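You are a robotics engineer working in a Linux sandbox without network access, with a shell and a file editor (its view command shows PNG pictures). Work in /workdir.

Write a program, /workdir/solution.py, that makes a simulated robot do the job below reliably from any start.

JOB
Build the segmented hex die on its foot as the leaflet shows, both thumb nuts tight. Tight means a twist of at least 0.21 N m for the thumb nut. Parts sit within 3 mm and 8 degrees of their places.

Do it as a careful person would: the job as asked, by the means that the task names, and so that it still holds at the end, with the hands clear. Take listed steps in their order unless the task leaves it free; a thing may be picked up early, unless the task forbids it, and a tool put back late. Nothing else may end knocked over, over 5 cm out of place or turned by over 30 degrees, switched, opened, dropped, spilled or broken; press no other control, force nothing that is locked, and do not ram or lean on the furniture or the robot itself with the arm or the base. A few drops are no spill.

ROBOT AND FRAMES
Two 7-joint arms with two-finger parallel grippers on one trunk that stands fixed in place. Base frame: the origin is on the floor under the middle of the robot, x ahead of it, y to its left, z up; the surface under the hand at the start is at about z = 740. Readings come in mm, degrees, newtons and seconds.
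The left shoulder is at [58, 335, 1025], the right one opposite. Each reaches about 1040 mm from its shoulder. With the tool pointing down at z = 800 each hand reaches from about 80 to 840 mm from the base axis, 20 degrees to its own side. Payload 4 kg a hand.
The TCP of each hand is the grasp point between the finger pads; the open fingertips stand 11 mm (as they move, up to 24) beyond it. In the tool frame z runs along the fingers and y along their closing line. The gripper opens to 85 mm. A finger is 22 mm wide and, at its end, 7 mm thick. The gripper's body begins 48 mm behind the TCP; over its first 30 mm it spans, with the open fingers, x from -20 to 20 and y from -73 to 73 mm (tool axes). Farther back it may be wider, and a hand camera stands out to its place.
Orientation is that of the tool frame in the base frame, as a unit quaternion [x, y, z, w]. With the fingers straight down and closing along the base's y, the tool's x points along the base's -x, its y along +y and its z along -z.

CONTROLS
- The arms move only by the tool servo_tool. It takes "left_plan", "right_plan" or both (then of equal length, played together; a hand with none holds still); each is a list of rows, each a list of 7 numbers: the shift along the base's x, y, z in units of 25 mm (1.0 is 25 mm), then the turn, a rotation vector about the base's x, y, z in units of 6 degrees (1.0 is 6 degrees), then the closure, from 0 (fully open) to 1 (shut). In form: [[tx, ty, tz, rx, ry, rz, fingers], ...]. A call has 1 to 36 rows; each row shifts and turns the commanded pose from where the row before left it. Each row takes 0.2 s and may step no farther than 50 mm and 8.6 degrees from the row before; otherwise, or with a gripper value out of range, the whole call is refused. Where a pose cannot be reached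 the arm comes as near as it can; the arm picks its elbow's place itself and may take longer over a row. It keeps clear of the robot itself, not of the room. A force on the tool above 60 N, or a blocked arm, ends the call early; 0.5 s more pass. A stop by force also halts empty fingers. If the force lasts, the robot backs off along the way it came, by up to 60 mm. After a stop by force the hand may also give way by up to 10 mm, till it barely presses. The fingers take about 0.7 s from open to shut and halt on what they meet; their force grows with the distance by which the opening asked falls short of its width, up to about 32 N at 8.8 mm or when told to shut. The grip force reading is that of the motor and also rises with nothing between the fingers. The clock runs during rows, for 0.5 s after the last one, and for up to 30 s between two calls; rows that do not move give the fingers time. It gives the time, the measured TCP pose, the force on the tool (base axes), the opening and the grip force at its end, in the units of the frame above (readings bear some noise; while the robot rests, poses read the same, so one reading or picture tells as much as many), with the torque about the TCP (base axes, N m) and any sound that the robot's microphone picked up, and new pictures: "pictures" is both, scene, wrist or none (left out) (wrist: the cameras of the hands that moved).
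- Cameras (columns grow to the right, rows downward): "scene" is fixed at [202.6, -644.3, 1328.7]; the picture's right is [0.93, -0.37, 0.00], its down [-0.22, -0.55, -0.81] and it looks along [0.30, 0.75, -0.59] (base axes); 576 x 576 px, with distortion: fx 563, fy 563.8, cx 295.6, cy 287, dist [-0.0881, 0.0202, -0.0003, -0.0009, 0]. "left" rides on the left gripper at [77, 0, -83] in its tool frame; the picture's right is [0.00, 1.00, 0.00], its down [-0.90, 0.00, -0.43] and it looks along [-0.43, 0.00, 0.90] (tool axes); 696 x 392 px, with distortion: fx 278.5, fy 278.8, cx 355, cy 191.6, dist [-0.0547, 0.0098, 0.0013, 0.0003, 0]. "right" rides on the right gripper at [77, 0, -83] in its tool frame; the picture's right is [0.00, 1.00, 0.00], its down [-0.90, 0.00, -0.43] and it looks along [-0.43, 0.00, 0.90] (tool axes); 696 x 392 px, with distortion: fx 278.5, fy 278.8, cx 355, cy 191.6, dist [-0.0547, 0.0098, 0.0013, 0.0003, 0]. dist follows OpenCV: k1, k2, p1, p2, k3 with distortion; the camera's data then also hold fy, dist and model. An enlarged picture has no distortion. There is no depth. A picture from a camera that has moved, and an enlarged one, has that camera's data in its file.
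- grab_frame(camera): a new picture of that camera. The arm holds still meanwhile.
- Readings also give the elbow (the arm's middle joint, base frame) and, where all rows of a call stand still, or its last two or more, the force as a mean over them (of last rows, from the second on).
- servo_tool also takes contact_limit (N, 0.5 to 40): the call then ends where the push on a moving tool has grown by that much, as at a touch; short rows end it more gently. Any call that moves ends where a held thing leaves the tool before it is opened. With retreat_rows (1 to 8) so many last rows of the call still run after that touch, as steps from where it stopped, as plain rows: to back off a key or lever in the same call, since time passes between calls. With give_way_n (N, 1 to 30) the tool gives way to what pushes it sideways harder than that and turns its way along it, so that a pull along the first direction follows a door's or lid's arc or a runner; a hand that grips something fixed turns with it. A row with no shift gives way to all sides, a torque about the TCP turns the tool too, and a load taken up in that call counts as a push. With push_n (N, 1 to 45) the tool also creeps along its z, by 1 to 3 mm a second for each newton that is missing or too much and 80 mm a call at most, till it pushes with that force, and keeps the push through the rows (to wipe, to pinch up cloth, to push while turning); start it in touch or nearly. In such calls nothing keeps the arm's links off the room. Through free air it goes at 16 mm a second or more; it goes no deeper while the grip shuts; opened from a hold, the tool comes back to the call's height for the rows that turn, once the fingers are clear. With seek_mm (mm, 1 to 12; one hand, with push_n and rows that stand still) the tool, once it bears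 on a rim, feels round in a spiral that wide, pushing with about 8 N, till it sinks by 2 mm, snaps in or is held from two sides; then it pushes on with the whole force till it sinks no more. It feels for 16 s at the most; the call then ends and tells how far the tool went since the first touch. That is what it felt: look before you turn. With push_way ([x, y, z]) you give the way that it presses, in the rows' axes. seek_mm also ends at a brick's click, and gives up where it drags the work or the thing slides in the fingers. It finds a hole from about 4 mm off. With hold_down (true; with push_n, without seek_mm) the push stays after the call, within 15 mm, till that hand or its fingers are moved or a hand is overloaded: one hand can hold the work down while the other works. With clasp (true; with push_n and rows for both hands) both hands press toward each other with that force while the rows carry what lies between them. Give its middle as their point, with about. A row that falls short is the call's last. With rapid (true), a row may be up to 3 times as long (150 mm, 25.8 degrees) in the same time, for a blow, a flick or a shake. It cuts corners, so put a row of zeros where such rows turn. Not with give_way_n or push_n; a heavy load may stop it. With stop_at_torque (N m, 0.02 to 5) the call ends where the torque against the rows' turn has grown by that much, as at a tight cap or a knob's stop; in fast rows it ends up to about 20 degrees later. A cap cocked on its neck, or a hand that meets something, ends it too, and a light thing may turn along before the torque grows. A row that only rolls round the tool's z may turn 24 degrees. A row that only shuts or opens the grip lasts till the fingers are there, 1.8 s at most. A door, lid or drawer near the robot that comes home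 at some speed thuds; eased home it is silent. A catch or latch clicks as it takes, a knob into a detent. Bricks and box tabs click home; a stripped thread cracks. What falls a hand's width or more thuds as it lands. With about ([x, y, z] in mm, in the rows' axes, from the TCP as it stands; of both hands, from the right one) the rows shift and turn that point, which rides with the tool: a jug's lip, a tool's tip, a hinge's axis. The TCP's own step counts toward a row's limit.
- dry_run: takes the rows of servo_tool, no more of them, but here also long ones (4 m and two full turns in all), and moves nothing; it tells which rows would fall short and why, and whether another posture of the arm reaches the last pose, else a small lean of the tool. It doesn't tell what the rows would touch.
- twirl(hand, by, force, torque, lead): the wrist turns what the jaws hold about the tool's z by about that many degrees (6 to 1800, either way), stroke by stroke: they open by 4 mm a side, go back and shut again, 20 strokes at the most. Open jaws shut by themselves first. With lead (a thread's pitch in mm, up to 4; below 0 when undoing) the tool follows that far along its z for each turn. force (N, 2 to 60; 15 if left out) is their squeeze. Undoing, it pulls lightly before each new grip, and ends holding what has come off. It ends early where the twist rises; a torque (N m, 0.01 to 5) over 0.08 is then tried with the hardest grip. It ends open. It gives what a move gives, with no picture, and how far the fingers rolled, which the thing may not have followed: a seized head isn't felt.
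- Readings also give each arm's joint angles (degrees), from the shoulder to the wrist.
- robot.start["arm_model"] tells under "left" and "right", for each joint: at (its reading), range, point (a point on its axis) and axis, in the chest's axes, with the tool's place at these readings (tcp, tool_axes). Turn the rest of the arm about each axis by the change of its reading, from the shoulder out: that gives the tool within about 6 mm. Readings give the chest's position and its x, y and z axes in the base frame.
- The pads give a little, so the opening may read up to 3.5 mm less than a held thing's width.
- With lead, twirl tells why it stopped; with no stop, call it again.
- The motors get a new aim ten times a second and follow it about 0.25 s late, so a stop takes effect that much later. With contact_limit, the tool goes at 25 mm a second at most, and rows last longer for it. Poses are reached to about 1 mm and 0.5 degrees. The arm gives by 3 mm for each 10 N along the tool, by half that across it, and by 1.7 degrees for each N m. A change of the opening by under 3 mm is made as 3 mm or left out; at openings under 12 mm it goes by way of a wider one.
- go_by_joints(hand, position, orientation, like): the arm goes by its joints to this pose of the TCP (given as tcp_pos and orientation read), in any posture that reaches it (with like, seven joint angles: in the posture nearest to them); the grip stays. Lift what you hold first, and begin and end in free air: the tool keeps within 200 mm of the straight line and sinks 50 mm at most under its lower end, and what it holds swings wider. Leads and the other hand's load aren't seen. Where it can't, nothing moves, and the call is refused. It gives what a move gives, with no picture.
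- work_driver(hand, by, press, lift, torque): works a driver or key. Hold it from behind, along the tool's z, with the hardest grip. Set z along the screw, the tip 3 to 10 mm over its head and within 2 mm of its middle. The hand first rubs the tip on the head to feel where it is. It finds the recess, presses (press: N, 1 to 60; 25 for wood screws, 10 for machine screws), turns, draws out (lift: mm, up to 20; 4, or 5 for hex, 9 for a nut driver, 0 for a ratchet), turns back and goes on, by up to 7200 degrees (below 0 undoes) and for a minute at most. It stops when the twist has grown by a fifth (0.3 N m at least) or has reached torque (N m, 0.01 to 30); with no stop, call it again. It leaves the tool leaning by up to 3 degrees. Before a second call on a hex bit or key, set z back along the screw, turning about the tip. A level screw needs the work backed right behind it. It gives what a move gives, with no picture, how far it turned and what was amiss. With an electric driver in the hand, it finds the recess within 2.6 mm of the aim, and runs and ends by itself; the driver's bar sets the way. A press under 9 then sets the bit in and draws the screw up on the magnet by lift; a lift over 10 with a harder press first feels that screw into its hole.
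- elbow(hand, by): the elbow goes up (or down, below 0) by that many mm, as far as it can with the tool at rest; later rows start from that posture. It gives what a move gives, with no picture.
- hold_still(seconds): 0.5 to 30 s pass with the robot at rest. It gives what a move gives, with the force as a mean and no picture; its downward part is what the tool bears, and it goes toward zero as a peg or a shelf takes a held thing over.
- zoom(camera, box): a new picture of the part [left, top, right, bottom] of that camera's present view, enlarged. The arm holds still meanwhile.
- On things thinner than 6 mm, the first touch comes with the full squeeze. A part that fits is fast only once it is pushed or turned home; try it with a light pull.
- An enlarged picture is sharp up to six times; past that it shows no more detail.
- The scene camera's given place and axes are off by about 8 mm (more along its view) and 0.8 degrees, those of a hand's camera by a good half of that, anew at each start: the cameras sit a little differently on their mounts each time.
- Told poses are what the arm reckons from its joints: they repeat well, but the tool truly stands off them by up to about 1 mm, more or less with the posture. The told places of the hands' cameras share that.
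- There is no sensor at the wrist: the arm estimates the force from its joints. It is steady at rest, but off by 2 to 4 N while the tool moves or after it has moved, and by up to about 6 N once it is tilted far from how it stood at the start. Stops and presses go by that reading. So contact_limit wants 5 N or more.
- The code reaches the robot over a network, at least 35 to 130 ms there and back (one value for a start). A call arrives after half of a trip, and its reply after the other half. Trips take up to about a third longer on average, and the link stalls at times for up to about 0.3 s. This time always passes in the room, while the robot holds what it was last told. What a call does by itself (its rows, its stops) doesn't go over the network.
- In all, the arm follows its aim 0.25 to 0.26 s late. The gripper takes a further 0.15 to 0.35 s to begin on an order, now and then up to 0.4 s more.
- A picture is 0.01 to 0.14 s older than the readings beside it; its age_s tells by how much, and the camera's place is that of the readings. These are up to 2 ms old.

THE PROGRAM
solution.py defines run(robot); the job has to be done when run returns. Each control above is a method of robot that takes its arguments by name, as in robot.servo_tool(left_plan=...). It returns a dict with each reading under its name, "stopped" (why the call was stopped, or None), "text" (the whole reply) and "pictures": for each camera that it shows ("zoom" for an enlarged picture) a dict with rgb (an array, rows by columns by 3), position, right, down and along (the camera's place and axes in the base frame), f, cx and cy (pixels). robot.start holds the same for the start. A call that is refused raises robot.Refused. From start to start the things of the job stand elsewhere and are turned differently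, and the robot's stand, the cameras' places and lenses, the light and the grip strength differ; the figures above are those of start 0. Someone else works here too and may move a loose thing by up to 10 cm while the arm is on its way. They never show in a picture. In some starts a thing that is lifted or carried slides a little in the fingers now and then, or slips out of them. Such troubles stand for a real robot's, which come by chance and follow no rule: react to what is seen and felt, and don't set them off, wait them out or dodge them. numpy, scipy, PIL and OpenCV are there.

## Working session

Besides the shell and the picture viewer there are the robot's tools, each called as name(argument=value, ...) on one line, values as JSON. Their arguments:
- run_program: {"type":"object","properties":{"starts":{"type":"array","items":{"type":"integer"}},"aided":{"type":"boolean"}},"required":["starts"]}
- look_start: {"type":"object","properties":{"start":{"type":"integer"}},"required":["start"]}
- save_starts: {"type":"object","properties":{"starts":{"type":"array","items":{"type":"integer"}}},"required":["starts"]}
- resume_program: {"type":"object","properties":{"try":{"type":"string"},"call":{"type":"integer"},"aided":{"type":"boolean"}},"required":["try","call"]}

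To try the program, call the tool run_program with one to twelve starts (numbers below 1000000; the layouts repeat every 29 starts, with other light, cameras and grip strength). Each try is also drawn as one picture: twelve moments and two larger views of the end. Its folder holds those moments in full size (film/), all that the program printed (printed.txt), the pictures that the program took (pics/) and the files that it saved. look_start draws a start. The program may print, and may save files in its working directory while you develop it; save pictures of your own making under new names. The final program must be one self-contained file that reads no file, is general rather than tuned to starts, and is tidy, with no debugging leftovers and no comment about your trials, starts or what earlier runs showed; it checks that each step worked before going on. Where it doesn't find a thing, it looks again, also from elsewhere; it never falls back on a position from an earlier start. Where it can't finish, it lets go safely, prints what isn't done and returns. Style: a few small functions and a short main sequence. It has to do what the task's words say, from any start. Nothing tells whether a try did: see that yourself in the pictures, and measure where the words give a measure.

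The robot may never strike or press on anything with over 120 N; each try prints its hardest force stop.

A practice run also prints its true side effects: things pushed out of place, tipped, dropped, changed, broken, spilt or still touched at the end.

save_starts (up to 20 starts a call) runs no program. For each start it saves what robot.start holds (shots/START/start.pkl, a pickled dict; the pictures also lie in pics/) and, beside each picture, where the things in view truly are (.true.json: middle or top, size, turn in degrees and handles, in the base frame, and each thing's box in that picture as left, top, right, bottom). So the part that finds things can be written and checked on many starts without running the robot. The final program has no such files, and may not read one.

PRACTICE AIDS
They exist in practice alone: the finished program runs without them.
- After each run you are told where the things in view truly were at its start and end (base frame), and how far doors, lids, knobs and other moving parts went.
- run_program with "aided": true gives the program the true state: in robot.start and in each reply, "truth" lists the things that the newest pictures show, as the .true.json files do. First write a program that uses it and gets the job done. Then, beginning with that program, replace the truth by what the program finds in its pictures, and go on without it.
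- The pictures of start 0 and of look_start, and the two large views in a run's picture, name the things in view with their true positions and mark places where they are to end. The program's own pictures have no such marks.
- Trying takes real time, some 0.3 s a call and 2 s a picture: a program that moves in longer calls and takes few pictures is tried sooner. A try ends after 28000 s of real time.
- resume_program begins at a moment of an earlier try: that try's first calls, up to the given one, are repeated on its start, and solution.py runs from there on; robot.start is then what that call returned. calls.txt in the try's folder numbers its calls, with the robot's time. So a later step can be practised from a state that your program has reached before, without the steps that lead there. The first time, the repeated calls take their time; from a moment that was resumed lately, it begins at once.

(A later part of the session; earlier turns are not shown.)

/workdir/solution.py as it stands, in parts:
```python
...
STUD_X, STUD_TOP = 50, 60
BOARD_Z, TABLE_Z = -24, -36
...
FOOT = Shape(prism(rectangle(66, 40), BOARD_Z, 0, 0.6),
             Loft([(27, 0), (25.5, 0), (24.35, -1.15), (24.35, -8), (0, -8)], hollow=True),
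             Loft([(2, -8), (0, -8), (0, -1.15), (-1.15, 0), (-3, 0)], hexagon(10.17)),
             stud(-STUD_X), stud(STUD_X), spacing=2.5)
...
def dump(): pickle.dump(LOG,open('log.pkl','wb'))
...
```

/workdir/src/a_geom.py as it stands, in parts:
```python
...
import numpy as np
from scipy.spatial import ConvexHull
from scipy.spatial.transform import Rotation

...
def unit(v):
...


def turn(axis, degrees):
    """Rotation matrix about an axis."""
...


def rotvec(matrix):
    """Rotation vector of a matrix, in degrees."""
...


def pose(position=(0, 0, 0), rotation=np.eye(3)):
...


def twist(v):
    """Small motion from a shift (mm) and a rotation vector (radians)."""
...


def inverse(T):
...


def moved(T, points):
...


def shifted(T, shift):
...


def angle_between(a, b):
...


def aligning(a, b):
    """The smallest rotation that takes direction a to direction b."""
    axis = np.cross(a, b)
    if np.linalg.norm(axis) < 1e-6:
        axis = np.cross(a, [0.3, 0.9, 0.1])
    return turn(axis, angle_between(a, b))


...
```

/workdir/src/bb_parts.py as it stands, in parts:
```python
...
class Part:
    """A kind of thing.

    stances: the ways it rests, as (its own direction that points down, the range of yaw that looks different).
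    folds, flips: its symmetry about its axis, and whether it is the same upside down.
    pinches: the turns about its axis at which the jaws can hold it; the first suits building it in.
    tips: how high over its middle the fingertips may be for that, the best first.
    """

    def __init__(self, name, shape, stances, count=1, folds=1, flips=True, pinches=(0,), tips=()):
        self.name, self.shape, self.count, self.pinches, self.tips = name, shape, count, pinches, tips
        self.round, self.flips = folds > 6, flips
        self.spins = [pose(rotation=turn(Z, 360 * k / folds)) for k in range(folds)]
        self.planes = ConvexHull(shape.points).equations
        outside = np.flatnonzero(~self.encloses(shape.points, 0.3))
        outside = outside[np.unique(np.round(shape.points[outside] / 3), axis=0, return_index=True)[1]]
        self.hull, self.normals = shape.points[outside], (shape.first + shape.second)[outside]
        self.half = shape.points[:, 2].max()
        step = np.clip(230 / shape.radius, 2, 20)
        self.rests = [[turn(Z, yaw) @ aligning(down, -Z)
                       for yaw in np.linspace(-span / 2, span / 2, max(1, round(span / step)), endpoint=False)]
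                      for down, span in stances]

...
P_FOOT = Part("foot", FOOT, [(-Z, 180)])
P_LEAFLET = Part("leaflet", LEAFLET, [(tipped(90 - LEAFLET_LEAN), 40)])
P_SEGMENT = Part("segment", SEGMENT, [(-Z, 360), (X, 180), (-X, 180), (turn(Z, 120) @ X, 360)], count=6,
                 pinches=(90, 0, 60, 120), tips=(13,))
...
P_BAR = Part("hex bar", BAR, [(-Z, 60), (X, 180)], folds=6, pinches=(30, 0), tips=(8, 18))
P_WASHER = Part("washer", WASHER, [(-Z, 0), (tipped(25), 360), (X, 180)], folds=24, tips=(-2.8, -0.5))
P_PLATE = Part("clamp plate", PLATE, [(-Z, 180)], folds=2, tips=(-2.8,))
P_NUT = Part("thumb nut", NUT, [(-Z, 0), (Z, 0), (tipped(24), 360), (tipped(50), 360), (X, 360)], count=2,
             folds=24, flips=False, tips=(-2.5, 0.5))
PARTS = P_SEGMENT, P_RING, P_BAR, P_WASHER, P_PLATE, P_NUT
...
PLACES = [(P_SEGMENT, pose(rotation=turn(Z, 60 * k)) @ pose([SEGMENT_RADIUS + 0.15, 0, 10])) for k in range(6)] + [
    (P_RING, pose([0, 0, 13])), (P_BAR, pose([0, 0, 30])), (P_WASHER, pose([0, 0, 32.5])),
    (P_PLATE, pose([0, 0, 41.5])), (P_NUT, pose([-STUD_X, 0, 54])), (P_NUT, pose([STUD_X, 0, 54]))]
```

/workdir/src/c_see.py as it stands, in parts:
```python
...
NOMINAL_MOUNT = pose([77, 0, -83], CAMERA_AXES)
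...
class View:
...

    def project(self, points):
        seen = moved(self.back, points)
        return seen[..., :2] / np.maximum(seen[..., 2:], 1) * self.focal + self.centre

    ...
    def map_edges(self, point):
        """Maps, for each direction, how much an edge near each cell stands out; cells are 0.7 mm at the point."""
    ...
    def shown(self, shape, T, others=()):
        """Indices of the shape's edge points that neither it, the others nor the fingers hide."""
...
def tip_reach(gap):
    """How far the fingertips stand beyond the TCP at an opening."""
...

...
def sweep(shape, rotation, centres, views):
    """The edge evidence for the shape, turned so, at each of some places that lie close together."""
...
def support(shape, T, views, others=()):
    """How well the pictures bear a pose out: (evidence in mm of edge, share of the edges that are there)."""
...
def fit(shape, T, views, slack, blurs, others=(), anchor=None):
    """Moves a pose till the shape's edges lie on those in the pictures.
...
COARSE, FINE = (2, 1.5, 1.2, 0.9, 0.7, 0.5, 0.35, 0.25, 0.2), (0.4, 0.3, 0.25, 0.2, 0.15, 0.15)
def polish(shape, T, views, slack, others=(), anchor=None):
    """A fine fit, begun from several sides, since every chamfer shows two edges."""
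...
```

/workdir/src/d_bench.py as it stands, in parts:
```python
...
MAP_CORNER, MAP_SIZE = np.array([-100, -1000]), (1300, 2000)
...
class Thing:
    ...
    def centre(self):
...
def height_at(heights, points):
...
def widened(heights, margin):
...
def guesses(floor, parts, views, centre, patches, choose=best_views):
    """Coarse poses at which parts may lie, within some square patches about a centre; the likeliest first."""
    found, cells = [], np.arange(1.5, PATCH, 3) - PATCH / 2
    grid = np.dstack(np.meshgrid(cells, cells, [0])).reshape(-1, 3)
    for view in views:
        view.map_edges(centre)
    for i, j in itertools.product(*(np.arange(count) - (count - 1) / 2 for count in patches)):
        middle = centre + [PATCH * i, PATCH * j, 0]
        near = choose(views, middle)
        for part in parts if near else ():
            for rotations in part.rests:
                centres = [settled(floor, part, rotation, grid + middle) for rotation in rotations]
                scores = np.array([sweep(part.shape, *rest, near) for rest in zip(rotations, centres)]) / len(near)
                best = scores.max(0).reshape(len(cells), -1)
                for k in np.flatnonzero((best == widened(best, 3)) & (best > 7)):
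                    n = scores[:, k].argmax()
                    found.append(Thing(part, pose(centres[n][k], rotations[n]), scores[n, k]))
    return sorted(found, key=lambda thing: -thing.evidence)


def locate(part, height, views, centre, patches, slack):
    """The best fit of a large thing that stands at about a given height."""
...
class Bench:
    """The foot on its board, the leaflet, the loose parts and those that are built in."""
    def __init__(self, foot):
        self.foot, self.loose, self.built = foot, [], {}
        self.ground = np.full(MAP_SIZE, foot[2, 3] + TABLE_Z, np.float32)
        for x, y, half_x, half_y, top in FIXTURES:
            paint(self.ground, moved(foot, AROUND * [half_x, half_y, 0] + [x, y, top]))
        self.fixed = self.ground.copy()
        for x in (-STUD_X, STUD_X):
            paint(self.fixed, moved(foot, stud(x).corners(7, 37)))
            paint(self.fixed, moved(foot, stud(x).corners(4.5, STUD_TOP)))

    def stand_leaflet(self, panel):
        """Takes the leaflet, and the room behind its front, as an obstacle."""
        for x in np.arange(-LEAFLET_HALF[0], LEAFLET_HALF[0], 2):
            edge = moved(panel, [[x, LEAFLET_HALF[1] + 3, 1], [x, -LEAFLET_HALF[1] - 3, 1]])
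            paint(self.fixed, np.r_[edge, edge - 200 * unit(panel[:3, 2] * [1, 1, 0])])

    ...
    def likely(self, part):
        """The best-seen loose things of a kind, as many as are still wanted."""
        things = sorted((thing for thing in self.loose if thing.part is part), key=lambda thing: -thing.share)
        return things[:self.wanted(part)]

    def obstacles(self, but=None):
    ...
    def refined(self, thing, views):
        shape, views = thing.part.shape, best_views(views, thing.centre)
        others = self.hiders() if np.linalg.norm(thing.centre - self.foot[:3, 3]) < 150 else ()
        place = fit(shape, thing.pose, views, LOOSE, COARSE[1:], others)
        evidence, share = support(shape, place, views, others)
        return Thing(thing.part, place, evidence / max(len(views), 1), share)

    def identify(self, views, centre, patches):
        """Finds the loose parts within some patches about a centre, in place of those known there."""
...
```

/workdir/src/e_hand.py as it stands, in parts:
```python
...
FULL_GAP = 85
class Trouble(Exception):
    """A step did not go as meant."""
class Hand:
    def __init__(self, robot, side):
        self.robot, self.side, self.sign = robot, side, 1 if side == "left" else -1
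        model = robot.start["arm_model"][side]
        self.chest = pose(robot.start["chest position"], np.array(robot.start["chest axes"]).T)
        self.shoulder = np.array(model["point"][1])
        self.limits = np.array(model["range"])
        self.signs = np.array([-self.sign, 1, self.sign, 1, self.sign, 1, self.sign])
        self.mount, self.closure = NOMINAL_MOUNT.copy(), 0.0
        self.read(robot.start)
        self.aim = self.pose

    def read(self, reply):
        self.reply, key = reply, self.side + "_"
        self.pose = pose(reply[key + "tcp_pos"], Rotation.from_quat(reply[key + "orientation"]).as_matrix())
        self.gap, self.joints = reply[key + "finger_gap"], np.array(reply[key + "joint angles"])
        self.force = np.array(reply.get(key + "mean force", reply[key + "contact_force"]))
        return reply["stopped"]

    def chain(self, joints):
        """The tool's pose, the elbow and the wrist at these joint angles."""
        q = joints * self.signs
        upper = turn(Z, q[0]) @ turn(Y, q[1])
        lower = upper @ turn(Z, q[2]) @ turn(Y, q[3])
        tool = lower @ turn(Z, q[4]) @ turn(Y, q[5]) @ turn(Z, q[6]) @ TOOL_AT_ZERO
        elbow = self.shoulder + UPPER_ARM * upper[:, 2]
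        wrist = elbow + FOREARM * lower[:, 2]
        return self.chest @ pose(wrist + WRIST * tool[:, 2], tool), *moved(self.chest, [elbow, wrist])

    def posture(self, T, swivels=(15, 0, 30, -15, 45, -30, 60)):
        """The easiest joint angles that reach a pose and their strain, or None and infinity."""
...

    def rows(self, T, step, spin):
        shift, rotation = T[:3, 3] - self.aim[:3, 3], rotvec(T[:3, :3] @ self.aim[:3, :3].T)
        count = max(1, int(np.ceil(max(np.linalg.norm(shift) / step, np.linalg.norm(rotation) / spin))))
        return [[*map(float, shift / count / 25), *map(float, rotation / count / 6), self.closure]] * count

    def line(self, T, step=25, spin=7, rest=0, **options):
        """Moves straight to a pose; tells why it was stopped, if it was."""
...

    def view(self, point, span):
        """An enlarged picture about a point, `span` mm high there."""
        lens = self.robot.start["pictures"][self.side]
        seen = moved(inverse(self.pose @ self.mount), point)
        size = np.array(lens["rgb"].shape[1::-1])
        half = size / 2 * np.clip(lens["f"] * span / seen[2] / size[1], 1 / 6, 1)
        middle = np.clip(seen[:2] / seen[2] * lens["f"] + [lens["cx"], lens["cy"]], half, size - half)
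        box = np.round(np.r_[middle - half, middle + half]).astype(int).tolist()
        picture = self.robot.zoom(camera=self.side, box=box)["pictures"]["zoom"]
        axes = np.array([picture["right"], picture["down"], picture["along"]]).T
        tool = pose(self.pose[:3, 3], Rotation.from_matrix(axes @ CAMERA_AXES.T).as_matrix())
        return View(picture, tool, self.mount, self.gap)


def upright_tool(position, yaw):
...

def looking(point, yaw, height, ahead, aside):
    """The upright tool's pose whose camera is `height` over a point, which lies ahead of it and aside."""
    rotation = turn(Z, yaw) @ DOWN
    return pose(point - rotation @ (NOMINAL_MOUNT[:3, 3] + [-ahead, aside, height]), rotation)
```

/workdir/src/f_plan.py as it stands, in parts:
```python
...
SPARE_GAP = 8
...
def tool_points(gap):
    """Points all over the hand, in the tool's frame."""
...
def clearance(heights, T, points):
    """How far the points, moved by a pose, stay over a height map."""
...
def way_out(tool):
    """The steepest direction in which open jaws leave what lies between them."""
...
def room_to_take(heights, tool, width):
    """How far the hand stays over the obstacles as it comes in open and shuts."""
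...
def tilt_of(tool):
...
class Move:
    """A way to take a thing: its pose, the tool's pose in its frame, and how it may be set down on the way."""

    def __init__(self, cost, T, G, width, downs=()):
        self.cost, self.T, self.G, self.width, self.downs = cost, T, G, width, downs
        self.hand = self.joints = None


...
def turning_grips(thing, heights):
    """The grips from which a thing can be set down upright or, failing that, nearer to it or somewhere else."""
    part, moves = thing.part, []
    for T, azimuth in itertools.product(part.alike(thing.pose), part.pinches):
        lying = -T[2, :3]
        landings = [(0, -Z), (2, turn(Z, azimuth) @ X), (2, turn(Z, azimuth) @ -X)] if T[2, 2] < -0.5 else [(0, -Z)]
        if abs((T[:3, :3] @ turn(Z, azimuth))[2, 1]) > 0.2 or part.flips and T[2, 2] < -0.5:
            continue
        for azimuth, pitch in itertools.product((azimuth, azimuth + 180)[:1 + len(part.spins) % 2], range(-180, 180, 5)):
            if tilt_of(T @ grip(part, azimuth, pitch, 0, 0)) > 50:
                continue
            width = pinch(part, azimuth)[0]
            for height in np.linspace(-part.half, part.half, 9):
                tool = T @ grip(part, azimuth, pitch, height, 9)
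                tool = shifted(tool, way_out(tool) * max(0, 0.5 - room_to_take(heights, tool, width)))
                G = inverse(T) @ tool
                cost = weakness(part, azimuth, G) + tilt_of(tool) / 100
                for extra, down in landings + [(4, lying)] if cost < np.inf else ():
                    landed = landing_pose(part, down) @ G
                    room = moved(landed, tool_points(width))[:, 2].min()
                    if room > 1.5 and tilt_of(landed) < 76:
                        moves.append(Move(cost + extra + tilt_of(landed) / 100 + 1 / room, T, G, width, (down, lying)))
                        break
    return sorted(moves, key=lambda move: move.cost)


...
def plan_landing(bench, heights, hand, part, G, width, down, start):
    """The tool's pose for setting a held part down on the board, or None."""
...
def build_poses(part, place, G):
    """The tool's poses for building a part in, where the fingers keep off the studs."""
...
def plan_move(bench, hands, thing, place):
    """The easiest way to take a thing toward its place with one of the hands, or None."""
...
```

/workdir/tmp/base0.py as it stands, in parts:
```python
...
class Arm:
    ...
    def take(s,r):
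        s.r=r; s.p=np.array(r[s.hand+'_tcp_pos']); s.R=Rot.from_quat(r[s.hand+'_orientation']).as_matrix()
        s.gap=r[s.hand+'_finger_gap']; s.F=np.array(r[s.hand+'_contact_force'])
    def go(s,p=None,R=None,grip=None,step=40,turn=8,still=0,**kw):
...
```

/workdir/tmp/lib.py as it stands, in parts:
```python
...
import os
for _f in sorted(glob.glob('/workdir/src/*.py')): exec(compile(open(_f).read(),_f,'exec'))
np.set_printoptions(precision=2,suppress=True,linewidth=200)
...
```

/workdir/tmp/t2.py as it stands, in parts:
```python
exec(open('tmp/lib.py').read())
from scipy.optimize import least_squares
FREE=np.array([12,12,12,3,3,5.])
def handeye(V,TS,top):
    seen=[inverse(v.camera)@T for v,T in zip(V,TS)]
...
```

```bash
cd /workdir; python - <<'EOF'
import re
p='src/a_geom.py'; s=open(p).read()
s=s.replace("from scipy.spatial import ConvexHull\n","from scipy.optimize import least_squares\nfrom scipy.spatial import ConvexHull\n")
s=s.replace('''def aligning(a, b):''','''def apart(A, B):
    """The distance and the angle between two poses."""
    return np.linalg.norm(A[:3, 3] - B[:3, 3]), np.linalg.norm(rotvec(A[:3, :3] @ B[:3, :3].T))


def aligning(a, b):''')
open(p,'w').write(s)

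p='src/c_see.py'; s=open(p).read()
s=s.replace('''    def project(self, points):''','''    def from_tool(self):
        """The same picture, with the tool's frame in place of the base frame."""
        view = copy.copy(self)
        view.tool, view.camera, view.eye, view.back = pose(), self.mount, self.mount[:3, 3], inverse(self.mount)
        return view

    def project(self, points):''')
open(p,'w').write(s)

p='src/e_hand.py'; s=open(p).read()
a=s.index("        self.mount, self.closure = "); b=s.index("    def chain(")
s=s[:a]+'''        self.mount, self.bias, self.closure = NOMINAL_MOUNT, np.zeros(3), 0.0
        self.load = self.other = None
        self.read(robot.start)

    def read(self, reply):
        self.reply, key = reply, self.side + "_"
        self.pose = pose(self.bias + reply[key + "tcp_pos"], Rotation.from_quat(reply[key + "orientation"]).as_matrix())
        self.gap, self.joints = reply[key + "finger_gap"], np.array(reply[key + "joint angles"])

    def call(self, control, **arguments):
        """Runs one of the robot's controls; tells why it was stopped, if it was."""
        try:
            self.read(getattr(self.robot, control)(**arguments))
        except self.robot.Refused as refusal:
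            raise Trouble(f"{control} was refused: {refusal}") from None
        if self.load and self.gap < self.load.width - 5:
            name, self.load = self.load.part.name, None
            raise Trouble(f"the {name} has left the fingers")
        return self.reply["stopped"]

'''+s[b:]
a=s.index("    def rows("); b=s.index("    def view(")
s=s[:a]+'''    def line(self, T, step=25, spin=7, **options):
        """Moves straight to a pose; tells why it was stopped, if it was."""
        shift, rotation = T[:3, 3] - self.pose[:3, 3], rotvec(T[:3, :3] @ self.pose[:3, :3].T)
        count = int(np.clip(np.ceil(max(np.linalg.norm(shift) / step, np.linalg.norm(rotation) / spin)), 1, 36))
        row = [*map(float, shift / count / 25), *map(float, rotation / count / 6), self.closure]
        return self.call("servo_tool", **{self.side + "_plan": [row] * count}, **options)

    def move(self, T, step=25):
        """Moves straight through free air."""
        stopped = self.line(T, step)
        if stopped:
            raise Trouble(f"the {self.side} hand was stopped: {stopped}")

    def steer(self, T):
        """Moves to a pose as exactly as the readings allow."""
        for _ in range(3):
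            self.move(T, 12)
            if max(apart(T, self.pose)) < 0.25:
                break

    def feel(self, T, limit=6, step=2):
        """Moves gently toward a pose, till it meets something; tells how far it fell short."""
        self.line(T, step, contact_limit=limit)
        return apart(T, self.pose)[0]

    def jump(self, T, joints):
        stopped = self.call("go_by_joints", hand=self.side, position=(T[:3, 3] - self.bias).tolist(),
                            orientation=Rotation.from_matrix(T[:3, :3]).as_quat().tolist(), like=joints.tolist())
        if stopped:
            raise Trouble(f"the {self.side} arm was stopped: {stopped}")

    def jaws(self, gap):
        closure = float(np.clip(1 - gap / FULL_GAP, 0, 1))
        if closure != self.closure:
            self.closure = closure
            self.line(self.pose)

    def outline(self):
        """Points all over the hand and what it holds, in the tool's frame."""
        points = tool_points(round(self.gap))
        return np.r_[points, self.load.hull] if self.load else points

'''+s[b:]
a=s.index("def looking(")
s=s[:a].rstrip()+"\n"
open(p,'w').write(s)
EOF
cat > src/g_move.py <<'EOF'


# ---------------------------------------------------------------- getting about

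def raised(T, height):
    return shifted(T, Z * max(0, height - T[2, 3]))


def swing_room(hand, joints, heights):
    """How far the hand stays over the obstacles on its way to these joint angles."""
    points, count = hand.outline(), int(np.abs(joints - hand.joints).max() / 2) + 3
    return min(clearance(heights, hand.chain(between)[0], points) for between in np.linspace(hand.joints, joints, count))


def swing(hand, goal, heights):
    """Takes a hand to a pose in free air, over the obstacles but no higher than needed."""
    heights, lowest, why = widened(heights, 10), min(hand.pose[2, 3], goal[2, 3]), "no clear way"
    for lift in (0, 35, 70, 110, 160, 220, 300):
        end = raised(goal, lowest + lift)
        joints = hand.posture(end)[0]
        if joints is None:
            continue
        if hand.pose[2, 3] < lowest + lift - 5:
            hand.move(raised(hand.pose, lowest + lift))
        if swing_room(hand, joints, heights) > 12:
            hand.jump(end, joints)
            return hand.move(goal) if end[2, 3] > goal[2, 3] else None
    raise Trouble(f"the {hand.side} hand finds no clear way")


def park(hand, heights):
    aside = upright_tool([380, 600 * hand.sign, 1080], 60 * hand.sign)
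    if apart(aside, hand.pose)[0] > 30:
        swing(hand, aside, heights)


def travel(hand, goal, heights):
    park(hand.other, heights)
    swing(hand, goal, heights)


def close_views(hand, bench, point):
    """Two near pictures of a place, from different sides."""
    heights, stands, views = bench.obstacles(), [], []
    inward = unit((bench.foot[:3, 3] - point) * [1, 1, 0])
    for nudge, yaw in itertools.product((0, 40, 80), range(0, 360, 20)):
        tool = upright_tool(point + nudge * inward + 150 * Z, yaw)
        joints, strain = hand.posture(tool)
        if joints is not None and clearance(heights, tool, tool_points(FULL_GAP)) > 20:
            stands.append((strain + nudge / 20, joints, tool))
    hand.jaws(FULL_GAP)
    while stands and len(views) < 2:
        tool = min(stands, key=lambda stand: stand[0] + np.abs(stand[1] - hand.joints).sum() / 300)[2]
        travel(hand, tool, heights)
        views.append(hand.view(point, 130))
        stands = [stand for stand in stands
                  if angle_between(moved(stand[2], hand.mount[:3, 3]) - point, views[0].eye - point) > 27]
    return views


# ---------------------------------------------------------------- learning the scene

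TABLE_HEIGHT = 740
FREE = np.array([12, 12, 12, 3, 3, 5.0])


def wide_view(hand):
    return hand.view(moved(hand.pose, 300 * Z), 2000)


def find_foot(hands):
    """The foot's rough pose, with its x to the robot's right."""
    floor = np.full(MAP_SIZE, TABLE_HEIGHT + 270, np.float32)
    for aside in (None, 0, 150, 300):
        for hand in hands:
            if aside is not None:
                travel(hand, upright_tool([420, aside * hand.sign, 1080], 0), floor)
            foot = locate(P_FOOT, TABLE_HEIGHT + BOARD_Z - TABLE_Z, [wide_view(hand)],
                          np.array([500, 0, TABLE_HEIGHT - TABLE_Z]), (7, 11), [10, 10, 10, 1, 1, 5])
            if foot.share > 0.48:
                along = foot.pose[:3, 0] * -np.sign(foot.pose[1, 0])
                return pose(foot.centre, aligning(X, along * [1, 1, 0]))
    raise Trouble("the foot is nowhere to be seen")


def hand_eye(sights, foot):
    """The camera's mount and the foot's pose that best explain some (view, pose seen) pairs."""
    def unpack(x):
        return NOMINAL_MOUNT @ twist(x[:6]), foot @ twist([x[6], x[7], 0, 0, 0, x[8]]), x[9]

    def residuals(x):
        (mount, flat, rise), errors = unpack(x), [x[:6] / [5, 5, 10, 0.01, 0.01, 0.01]]
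        for view, seen in sights:
            local = view.back @ seen
            expected = inverse(view.tool @ mount) @ shifted(flat, rise * Z)
            gap, ray = expected[:3, 3] - local[:3, 3], unit(local[:3, 3])
            errors += [(gap - 0.8 * ray * (gap @ ray)) * 1400 / np.linalg.norm(local[:3, 3]),
                       rotvec(expected[:3, :3] @ local[:3, :3].T) / 0.15]
        return np.concatenate(errors)

    solution = least_squares(residuals, np.zeros(10), loss="soft_l1", x_scale=[1, 1, 1, .01, .01, .01, 1, 1, .01, 1])
    mount, flat, rise = unpack(solution.x)
    return mount, shifted(flat, rise * Z)


def calibrate(hand, foot):
    """Finds how a hand's camera sits, by looking at the foot and touching it; gives the foot's pose."""
    heights, sights = Bench(foot).fixed, []
    for aside, rise, yaw in ((90, 220, 20), (-90, 220, 20), (-90, 220, 200), (90, 220, 200),
                             (0, 115, 260), (0, 115, 140), (0, 115, 20)):
        tool = upright_tool(foot[:3, 3] + [0, aside * hand.sign, rise], yaw * hand.sign)
        if hand.posture(tool)[0] is None:
            continue
        travel(hand, tool, heights)
        view = hand.view(foot[:3, 3] + 15 * Z, 170)
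        rough = locate(P_FOOT, foot[2, 3] + BOARD_Z, [view], foot[:3, 3], (1, 1), [10, 10, 10, 2, 2, 5]).pose
        if rough is not None:
            rough = min((rough, rough @ pose(rotation=turn(Z, 180))), key=lambda T: apart(T, foot)[1])
            seen, (_, share) = polish(FOOT, rough, [view], FREE)
            sights += [(view, seen)] * bool(share > 0.45)
    if len(sights) < 4:
        raise Trouble(f"the {hand.side} camera does not show the foot well")
    mount, foot = hand_eye(sights, foot)
    hand.jaws(0)
    tips_on_top = upright_tool(foot[:3, 3] + tip_reach(0) * Z, 20 * hand.sign)
    hand.move(shifted(tips_on_top, 25 * Z))
    if hand.feel(shifted(tips_on_top, -25 * Z)) < 3:
        raise Trouble("the foot is not where it was seen")
    error = hand.pose[2, 3] - tips_on_top[2, 3]
    hand.mount = shifted(mount, -error * Z)
    hand.move(shifted(tips_on_top, 100 * Z))
    return shifted(foot, error * Z)


def survey_views(bench, hands, spread):
    """Pictures of the table about the foot from three sides; `spread` moves them outward."""
    middle, views = bench.foot[:3, 3], []
    for hand in sorted(hands, key=lambda hand: abs(hand.pose[1, 3])):
        hand.jaws(FULL_GAP)
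        for ahead, aside, yaw in ((-53, 50, 0), (-53, 310, 0), (53, 200, 180)):
            stands = [upright_tool(middle + [ahead + nudge, (aside + spread) * hand.sign, rise], yaw * hand.sign)
                      for rise in (340, 300) for nudge in (0, -60, 60)]
            tool = next((tool for tool in stands if hand.posture(tool)[0] is not None), None)
            if tool is not None:
                travel(hand, tool, bench.obstacles())
                views += [hand.view(middle + [x, (175 + spread) * hand.sign, -15], 250 + spread / 2)
                          for x in (-100 - spread / 4, 100 + spread / 4)]
    return views


def survey(bench, hands, spread=0):
    """Looks for the leaflet, if it is not yet known, and for the loose parts."""
    views, middle = survey_views(bench, hands, spread), bench.foot[:3, 3]
    if bench.leaflet is None:
        leaflet = locate(P_LEAFLET, middle[2] + TABLE_Z + 5, views[2:4] + views[-4:-2] + [wide_view(hands[0])],
                         middle + [270, 0, 100], (2, 5), [10, 10, 2, 1, 1, 5])
        if leaflet.share > 0.55:
            bench.stand_leaflet(leaflet.pose)
    bench.identify(views, middle - 20 * Z, (6 + spread // 70, 11 + spread // 30))


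def explore(hands):
    """Calibrates both hands on the foot and maps the bench."""
    foot = calibrate(hands[0], find_foot(hands))
    hands[1].bias = foot[:3, 3] - calibrate(hands[1], foot)[:3, 3]
    hands[1].read(hands[1].reply)
    bench = Bench(foot)
    survey(bench, hands)
    return bench
EOF
cat > src/h_job.py <<'EOF'


# ---------------------------------------------------------------- handling the parts

class Load(Thing):
    """A thing between the fingers, with its pose in the tool's frame."""

    def __init__(self, part, place, width):
        super().__init__(part, place)
        self.width = width


IN_HAND = np.array([3, 0.4, 3, 1, 5, 1.5])


def measure_load(hand):
    """Finds how the held part sits between the fingers; gives the picture."""
    load, shape = hand.load, hand.load.part.shape
    picture = hand.view(moved(hand.pose, load.centre + 12 * Z), max(100, 2.2 * shape.radius))
    view = picture.from_tool()
    view.map_edges(load.centre)
    slides = np.array(list(itertools.product(np.arange(-9, 9.1), [0], np.arange(-6, 15.1, 1.5))))
    pads, trials = tip_reach(load.width) * Z, []
    for pitch in range(-30, 31, 3):
        tipped_pose = pose(pads, turn(Y, pitch)) @ shifted(load.pose, -pads)
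        scores = sweep(shape, tipped_pose[:3, :3], tipped_pose[:3, 3] + slides, [view])
        trials.append((scores.max(), pitch, shifted(tipped_pose, slides[scores.argmax()])))
    fits = []
    for bonus, start in [(1.15, load.pose)] + [(1, trial[2]) for trial in sorted(trials, reverse=True)[:3]]:
        T, (evidence, share) = polish(shape, fit(shape, start, [view], IN_HAND, COARSE[3:]), [view], IN_HAND, anchor=start)
        fits.append((evidence * bonus, share, T))
    _, share, T = max(fits, key=lambda result: result[0])
    note("load", share, T[:3, 3] - load.centre, rotvec(T[:3, :3] @ load.pose[:3, :3].T), [f[0] for f in fits], draw=(view, shape, T))  #D
    if share > 0.33:
        load.pose = T
    return picture


def take(bench, thing, move):
    """Picks a loose thing up, after a last look at it."""
    hand, part, tool = move.hand, thing.part, move.T @ move.G
    out = way_out(tool)
    travel(hand, shifted(tool, 45 * out), bench.obstacles())
    hand.jaws(move.width + SPARE_GAP)
    view, hiders = hand.view(thing.centre, max(100, 2.5 * part.shape.radius)), bench.hiders()
    seen = fit(part.shape, thing.pose, [view], np.array([1.5, 1.5, 0.3, 0.5, 0.5, 1]), COARSE[2:], hiders)
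    bench.loose.remove(thing)
    note("last look", support(part.shape, seen, [view], hiders), seen[:3, 3] - thing.centre, draw=(view, part.shape, seen))  #D
    if support(part.shape, seen, [view], hiders)[1] < 0.35:
        raise Trouble(f"the {part.name} is no longer where it was")
    tool = shifted(tool, (seen[:3, 3] - thing.centre) * [1, 1, 0])
    hand.steer(shifted(tool, 32 * out))
    if hand.feel(tool, 10, 4) > 2.5:
        raise Trouble(f"the fingers met something on their way to the {part.name}")
    if move.floor:
        hand.feel(shifted(hand.pose, -5 * Z))
    hand.jaws(0)
    if not -4.5 < hand.gap - move.width < 2:
        raise Trouble(f"the fingers shut to {hand.gap:.0f} mm on the {part.name}")
    hand.load = Load(part, shifted(inverse(move.G), (tool[:3, 3] - hand.pose[:3, 3]) @ tool[:3, :3] * [1, 0, 1]), move.width)
    hand.move(shifted(hand.pose, 30 * out), 8)
    measure_load(hand)


def let_go(hand, spare, rise):
    """Opens the fingers by a little and draws them off the thing between them."""
    hand.load = None
    hand.jaws(hand.gap + spare)
    hand.move(shifted(hand.pose, rise * way_out(hand.pose)), 10)


def set_down(bench, hand, downs):
    """Puts the held part on a free place of the board, with one of these sides down."""
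    load, heights = hand.load, bench.obstacles()
    for down in downs:
        tool = plan_landing(bench, widened(heights, 2), hand, load.part, inverse(load.pose), load.width, down, hand.joints)
        if tool is not None:
            break
    else:
        raise Trouble(f"there is no way to set the {load.part.name} down")
    landed = tool @ load.pose
    travel(hand, shifted(tool, 22 * Z), heights)
    measure_load(hand)
    tool = landed @ inverse(load.pose)
    hand.steer(shifted(tool, 14 * Z))
    hand.feel(shifted(tool, -4 * Z))
    bench.loose.append(Thing(load.part, hand.pose @ load.pose, 100, 1))
    let_go(hand, SPARE_GAP + 2, 50)


def easiest(hand, tools):
    """Of some poses of the tool, the one that the arm takes most easily."""
    def effort(tool):
        joints, strain = hand.posture(tool)
        return strain if joints is None else strain + np.abs(joints - hand.joints).sum() / 300

    tool = min(tools, key=effort, default=None)
    if tool is None or effort(tool) == np.inf:
        raise Trouble(f"the {hand.side} hand cannot reach the die with this grip")
    return tool


def line_up(bench, hand, place, over):
    """Holds the part exactly at an offset from its place, by sight; gives the place in the base frame."""
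    foot = bench.foot
    for _ in range(3):
        before = hand.load.pose
        view = measure_load(hand)
        hiders = [(hand.load.part.shape, hand.pose @ hand.load.pose)] + bench.hiders()[1:]
        foot = fit(FOOT, foot, [view], np.array([0.7, 0.7, 0.05, 0.02, 0.02, 0.05]), COARSE[4:], hiders, bench.foot)
        note("foot", foot[:3, 3] - bench.foot[:3, 3], support(FOOT, foot, [view], hiders), draw=(view, FOOT, foot))  #D
        hand.steer(shifted(foot @ place, over) @ inverse(hand.load.pose))
        if max(apart(before, hand.load.pose)) < 2:
            break
    return foot @ place


def lower_into(bench, hand, place):
    """Brings the held part over its place and lowers it in; tells how high over its seat it has come to rest."""
    part = hand.load.part
    tool = easiest(hand, build_poses(part, bench.foot @ place, inverse(hand.load.pose)))
    place = inverse(bench.foot) @ tool @ hand.load.pose
    aside = 3 * tool[:3, :3] @ hand.load.pose[:3, 0] * (part is P_SEGMENT)
    over = aside + (part.entry + 7 + part.half - place[2, 3]) * Z
    travel(hand, shifted(tool, over), bench.obstacles())
    for attempt in range(3):
        seat = line_up(bench, hand, place, over)
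        tool, end = seat @ inverse(hand.load.pose), 0
        if part is P_SEGMENT:
            end = max(0, seat[2, 3] + part.half + 0.5 + tip_reach(hand.gap) - tool[2, 3])
            if hand.feel(shifted(tool, aside + 9.5 * Z), 8, 4) < 2:
                hand.feel(shifted(tool, 9.5 * Z), 8, 1)
                hand.feel(shifted(tool, end * Z), 8, 1)
        else:
            end = 14 * (part is P_NUT)
            hand.feel(shifted(tool, -1.5 * Z), 8)
        note("lowered", part.name, hand.pose[:3, 3] - tool[:3, 3], end)  #D
        if hand.pose[2, 3] - tool[2, 3] < end + 1.2:
            return seat
        hand.move(shifted(hand.pose, (tool[2, 3] + over[2] - hand.pose[2, 3]) * Z), 6)
    raise Trouble(f"the {part.name} does not go into its place")


def screw_down(hand, seat):
    """Runs a nut that rests on its stud down the thread and tightens it."""
    hand.load = None
    for _ in range(6):
        hand.call("twirl", hand=hand.side, by=1800, force=15, torque=0.3, lead=1.25)
        note("twirl", hand.pose[:3, 3] - seat[:3, 3], hand.reply["text"])  #D
        if "twist" in hand.reply["text"]:
            break
    hand.closure = float(1 - hand.gap / FULL_GAP)


def sits_right(bench, hand, step):
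    """Looks whether a part sits in its place, and takes it as built if so."""
    part, place = PLACES[step][0], bench.foot @ PLACES[step][1]
    views, hiders = close_views(hand, bench, place[:3, 3]), bench.hiders()
    seen = fit(part.shape, place, views, np.array([2, 2, 2, 4, 4, 4.0]), COARSE, hiders)
    share, (distance, angle) = support(part.shape, seen, views, hiders)[1], apart(seen, place)
    note("sits", part.name, share, seen[:3, 3] - place[:3, 3], angle, draw=(views[-1], part.shape, seen))  #D
    if share > 0.35 and distance < 2.2 and angle < 6:
        bench.built[step] = Thing(part, place)
    return step in bench.built


def choose(bench, hands, step):
    """A loose thing for a step, seen from near by, and the way to take it."""
    part, place = PLACES[step]
    working = min(hands, key=lambda hand: abs(hand.pose[1, 3]))
    passed = []
    for _ in range(12):
        things = [thing for thing in bench.likely(part)
                  if all(np.linalg.norm(thing.centre - other) > 10 for other in passed)]
        if not things:
            break
        thing = min(things, key=lambda thing: -abs(thing.pose[2, 2]) - thing.share
                    + np.linalg.norm(thing.centre - working.pose[:3, 3]) / 1000)
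        hand = working if thing.centre[1] * working.sign > -60 else working.other
        found = bench.identify(close_views(hand, bench, thing.centre), thing.centre, (1, 1))
        passed.append(thing.centre)
        for thing in found:
            move = plan_move(bench, [hand, hand.other], thing, bench.foot @ place) if thing.part is part else None
            note("close", thing.part.name, thing.share, thing.centre, -thing.pose[2, :3], move and (move.hand.side, move.cost, move.downs, move.floor))  #D
            if move:
                return thing, move
    raise Trouble(f"no {part.name} can be taken")


def advance(bench, hands, step):
    """Moves one part: into its place or, if it lies badly for that, into a better pose."""
    thing, move = choose(bench, hands, step)
    take(bench, thing, move)
    hand = move.hand
    if move.downs:
        return set_down(bench, hand, move.downs)
    seat = lower_into(bench, hand, PLACES[step][1])
    if thing.part is P_NUT:
        screw_down(hand, seat)
    let_go(hand, 5, 50)
    if not sits_right(bench, hand, step):
        raise Trouble(f"the {thing.part.name} does not sit in its place")


def recover(bench, hands, troubles):
    """Empties the hands and looks at everything afresh."""
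    for hand in hands:
        if hand.load:
            set_down(bench, hand, [-Z])
        elif hand.pose[2, 3] < bench.foot[2, 3] + 90:
            let_go(hand, 6, 60)
    survey(bench, hands, 50 * (troubles % 3))


def assemble(bench, hands):
    troubles = 0
    while len(bench.built) < len(PLACES) and troubles < 4:
        step = min(set(range(len(PLACES))) - set(bench.built))
        snapshot(bench, hands, step)  #D
        try:
            advance(bench, hands, step)
        except Trouble as trouble:
            print(f"Trying again: {trouble}.")
            recover(bench, hands, troubles)
            troubles += 1


def run(robot):
    hands = [Hand(robot, "right"), Hand(robot, "left")]
    hands[0].other, hands[1].other = hands[::-1]
    bench = restored(hands) or explore(hands)  #D
    assemble(bench, hands)
    for hand in hands:
        park(hand, bench.obstacles())
EOF
python - <<'EOF'
p='/workdir/src/bb_parts.py'; s=open(p).read()
s=s.replace('''    tips: how high over its middle the fingertips may be for that, the best first.
''','''    tips: how high over its middle the fingertips may be for that, the best first.
    entry: how high over the foot the things stand that it is lowered over or between.
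''')
s=s.replace("pinches=(0,), tips=()):","pinches=(0,), tips=(), entry=28):")
s=s.replace("self.round, self.flips = folds > 6, flips","self.round, self.flips, self.entry = folds > 6, flips, entry")
s=s.replace("tips=(-2.8, -0.5))","tips=(-2.8, -0.5),\n                entry=STUD_TOP)").replace("folds=2, tips=(-2.8,))","folds=2, tips=(-2.8,), entry=STUD_TOP)").replace("tips=(-2.5, 0.5))","tips=(-2.5, 0.5), entry=STUD_TOP)")
open(p,'w').write(s)
p='/workdir/src/d_bench.py'; s=open(p).read()
s=s.replace("self.foot, self.loose, self.built = foot, [], {}","self.foot, self.leaflet, self.loose, self.built = foot, None, [], {}")
s=s.replace('''as an obstacle."""
''','''as an obstacle."""
        self.leaflet = panel
''')
s=s.replace('''        return Thing(thing.part, place, evidence / max(len(views), 1), share)
''','''        return Thing(thing.part, self.levelled(thing.part, place), evidence / max(len(views), 2), share)

    def levelled(self, part, place):
        """A pose made plumb or level if it nearly is, and then kept out of the ground."""
        axis = place[:3, 2]
        for straight in (Z * np.sign(axis[2]), axis * [1, 1, 0]):
            if angle_between(axis, straight) < 4:
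                place = pose(place[:3, 3], aligning(axis, straight) @ place[:3, :3])
                sunk = height_at(self.ground, place[:3, 3]) - moved(place, part.hull)[:, 2].min()
                return shifted(place, sunk * Z) if -1.5 < sunk < 2.5 else place
        return place
''')
s=s.replace("key=lambda thing: -thing.share)","key=lambda thing: -thing.evidence)")
open(p,'w').write(s)
p='/workdir/src/f_plan.py'; s=open(p).read()
s=s.replace('''    def __init__(self, cost, T, G, width, downs=()):
        self.cost, self.T, self.G, self.width, self.downs = cost, T, G, width, downs
''','''    def __init__(self, cost, T, G, width, downs=(), floor=False):
        self.cost, self.T, self.G, self.width, self.downs, self.floor = cost, T, G, width, downs, floor
''')
s=s.replace('''        if abs((T[:3, :3] @ turn(Z, azimuth))[2, 1]) > 0.2 or part.flips and T[2, 2] < -0.5:
            continue
''','''        closing = T[:3, :3] @ turn(Z, azimuth) @ Y
        if abs(closing[2]) > 0.2 or part.flips and T[2, 2] < -0.5:
            continue
        T = pose(T[:3, 3], aligning(closing, closing * [1, 1, 0]) @ T[:3, :3])
''')
s=s.replace('''                tool = shifted(tool, way_out(tool) * max(0, 0.5 - room_to_take(heights, tool, width)))
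                G = inverse(T) @ tool
''','''                lift = max(0, 0.5 - room_to_take(heights, tool, width))
                G = inverse(T) @ shifted(tool, lift * Z)
''')
s=s.replace('''moves.append(Move(cost + extra + tilt_of(landed) / 100 + 1 / room, T, G, width, (down, lying)))''','''moves.append(Move(cost + extra + tilt_of(landed) / 100 + 1 / room, T, G, width, (down, lying),
                                          lift > 3))''')
open(p,'w').write(s)
EOF
cat > tmp/dbg.py <<'EOF'

import pickle, time, base64, traceback
np.set_printoptions(precision=2,suppress=True,linewidth=200)
LOG=[]; CALLS=[0]; T0=time.time(); STATE=None
def fmt(a):
    if isinstance(a,(float,np.floating)): return '%.2f'%a
    if isinstance(a,(tuple,list)): return '('+' '.join(map(fmt,a))+')'
    return str(a)
def note(*a,draw=None):
    print('[%d]'%CALLS[0],*map(fmt,a))
    if draw:
        v,S,T=draw; im=v.rgb.copy()
        for u,w in v.project(moved(T,S.points[v.shown(S,T)])): cv2.circle(im,(int(u*4),int(w*4)),3,(255,0,0),-1,cv2.LINE_AA,2)
        cv2.imwrite('d%04d_%s.jpg'%(CALLS[0],a[0].replace(' ','')),im[...,::-1])
def things(ts): return [(PARTS.index(t.part),t.pose,t.evidence,t.share) for t in ts]
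def snapshot(bench,hands,step):
    st=dict(call=CALLS[0],foot=bench.foot,leaflet=bench.leaflet,loose=things(bench.loose),built=dict(zip(bench.built,things(bench.built.values()))),hands=[(h.mount,h.bias,h.closure) for h in hands])
    LOG.append(dict(tag='state',**st)); print('== call',CALLS[0],'step',step,'clock',hands[0].robot.last['clock'],'real %.0f cpu %.0f'%(time.time()-T0,time.process_time()))
def restored(hands):
    if STATE is None: return None
    st=pickle.loads(base64.b64decode(STATE)); b=Bench(st['foot'])
    if st['leaflet'] is not None: b.stand_leaflet(st['leaflet'])
    b.loose=[Thing(PARTS[k],*r) for k,*r in st['loose']]; b.built={s:Thing(PARTS[k],*r) for s,(k,*r) in st['built'].items()}
    for h,(m,bias,c) in zip(hands,st['hands']): h.mount,h.bias,h.closure=m,bias,c; h.read(h.reply)
    CALLS[0]=st['call']
    return b
class Proxy:
    def __init__(s,r): s.r=r; s.start=s.last=r.start; s.Refused=r.Refused; s.f=open('trace.txt','w')
    def __getattr__(s,n):
        def call(**k):
            try: r=getattr(s.r,n)(**k)
            except s.r.Refused as e: print('[%d] REFUSED'%CALLS[0],n,e); raise
            CALLS[0]+=1
            if n!='zoom':
                s.last=r; side=k.get('hand') or ('left' if 'left_plan' in k else 'right'); plan=np.array(k.get(side+'_plan',[[0]*7]))
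                s.f.write('%d %s %s rows%d d%s c%.2f %s -> %s F%s gap%.1f %s\n'%(CALLS[0],n,side[0],len(plan),plan[:,:3].sum(0)*25,plan[-1,6],{a:b for a,b in k.items() if a not in(side+'_plan','hand','like','orientation')},r[side+'_tcp_pos'],r[side+'_contact_force'],r[side+'_finger_gap'],r['stopped'] or ''))
                extra=[l for l in r['text'].split('\n') if not l.startswith(('left_','right_','clock','chest'))]
                if extra: s.f.write('      '+' | '.join(extra)+'\n')
                s.f.flush()
            return r
        return call
_view=Hand.view
def _logged(self,point,span):
    v=_view(self,point,span)
    LOG.append(dict(tag='view',call=CALLS[0],side=self.side,f=v.focal,c=v.centre,tool=v.tool,mount=v.mount,gap=v.gap,point=point,load=self.load and (PARTS.index(self.load.part),self.load.pose,self.load.width)))
    return v
Hand.view=_logged
_run=run
def run(robot):
    try: _run(Proxy(robot))
    except Exception: print(traceback.format_exc())
    finally: pickle.dump(LOG,open('log.pkl','wb')); print('end real %.0f cpu %.0f calls %d'%(time.time()-T0,time.process_time(),CALLS[0]))
EOF
cat > build.py <<'EOF'
"""build.py [final] | [RUN CALL] [+extra.py]: concatenates the sources into solution.py"""
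import sys,glob,pickle,base64,re
args=sys.argv[1:]; src=''.join(open(f).read() for f in sorted(glob.glob('/workdir/src/*.py')))
extra=''.join(open(a[1:]).read() for a in args if a[0]=='+'); args=[a for a in args if a[0]!='+']
if args==['final']:
    src=src.replace('restored(hands) or explore(hands)  #D','explore(hands)')
    src=''.join(l for l in src.splitlines(True) if not l.rstrip().endswith('#D'))
else:
    src+='\n'+extra+open('/workdir/tmp/dbg.py').read()
    if args:
        st=[e for e in pickle.load(open(f'/workdir/runs/{args[0]}/log.pkl','rb')) if e['tag']=='state' and e['call']==int(args[1])][0]
        src+='STATE=%r\n'%base64.b64encode(pickle.dumps(st))
open('/workdir/solution.py','w').write(src); compile(src,'solution.py','exec'); print(len(src.splitlines()),'lines')
EOF
python build.py
python - <<'EOF'
exec(open('/workdir/tmp/lib.py').read())
rb=type('R',(),{})(); rb.start=pickle.load(open('shots/11/start.pkl','rb')); H=[Hand(rb,'right'),Hand(rb,'left')]
for h in H:
    for yaw in (0,30,60,90): print(h.side,yaw,h.posture(upright_tool([380,600*h.sign,1080],yaw*h.sign)))
    print(h.joints,h.limits.T)
EOF
```

```text
1459 lines
right 0 (array([ -69.1 ,   17.31,  -40.8 ,   83.61,   11.29,   83.25, -151.76]), np.float64(0.21976177092681937))
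right 30 (array([   4.01,   24.17,   66.5 ,   83.61,  -22.1 ,   86.52, -148.1 ]), 0.75)
right 60 (array([-69.1 ,  17.31, -40.8 ,  83.61,  11.29,  83.25, 148.24]), 0.0)
right 90 (array([-69.1 ,  17.31, -40.8 ,  83.61,  11.29,  83.25, 118.24]), 0.0)
[  4.5  17.8 -31.7  77.    9.2  87.7 144.7] [[-175. -126. -175.    2. -175. -117. -175.]
 [ 175.  126.  175.  145.  175.  117.  175.]]
left 0 (array([ -69.69,   17.56,  -40.23,   83.2 ,   11.31,   83.35, -150.5 ]), np.float64(0.06301778796081337))
left 30 (array([   2.27,   24.35,   65.93,   83.2 ,  -22.15,   86.61, -146.99]), 0.75)
left 60 (array([-69.69,  17.56, -40.23,  83.2 ,  11.31,  83.35, 149.5 ]), 0.0)
left 90 (array([-69.69,  17.56, -40.23,  83.2 ,  11.31,  83.35, 119.5 ]), 0.0)
[121.1 -39.2  75.   89.4  38.3  99.9 137.4] [[-175. -126. -175.    2. -175. -117. -175.]
 [ 175.  126.  175.  145.  175.  117.  175.]]
```

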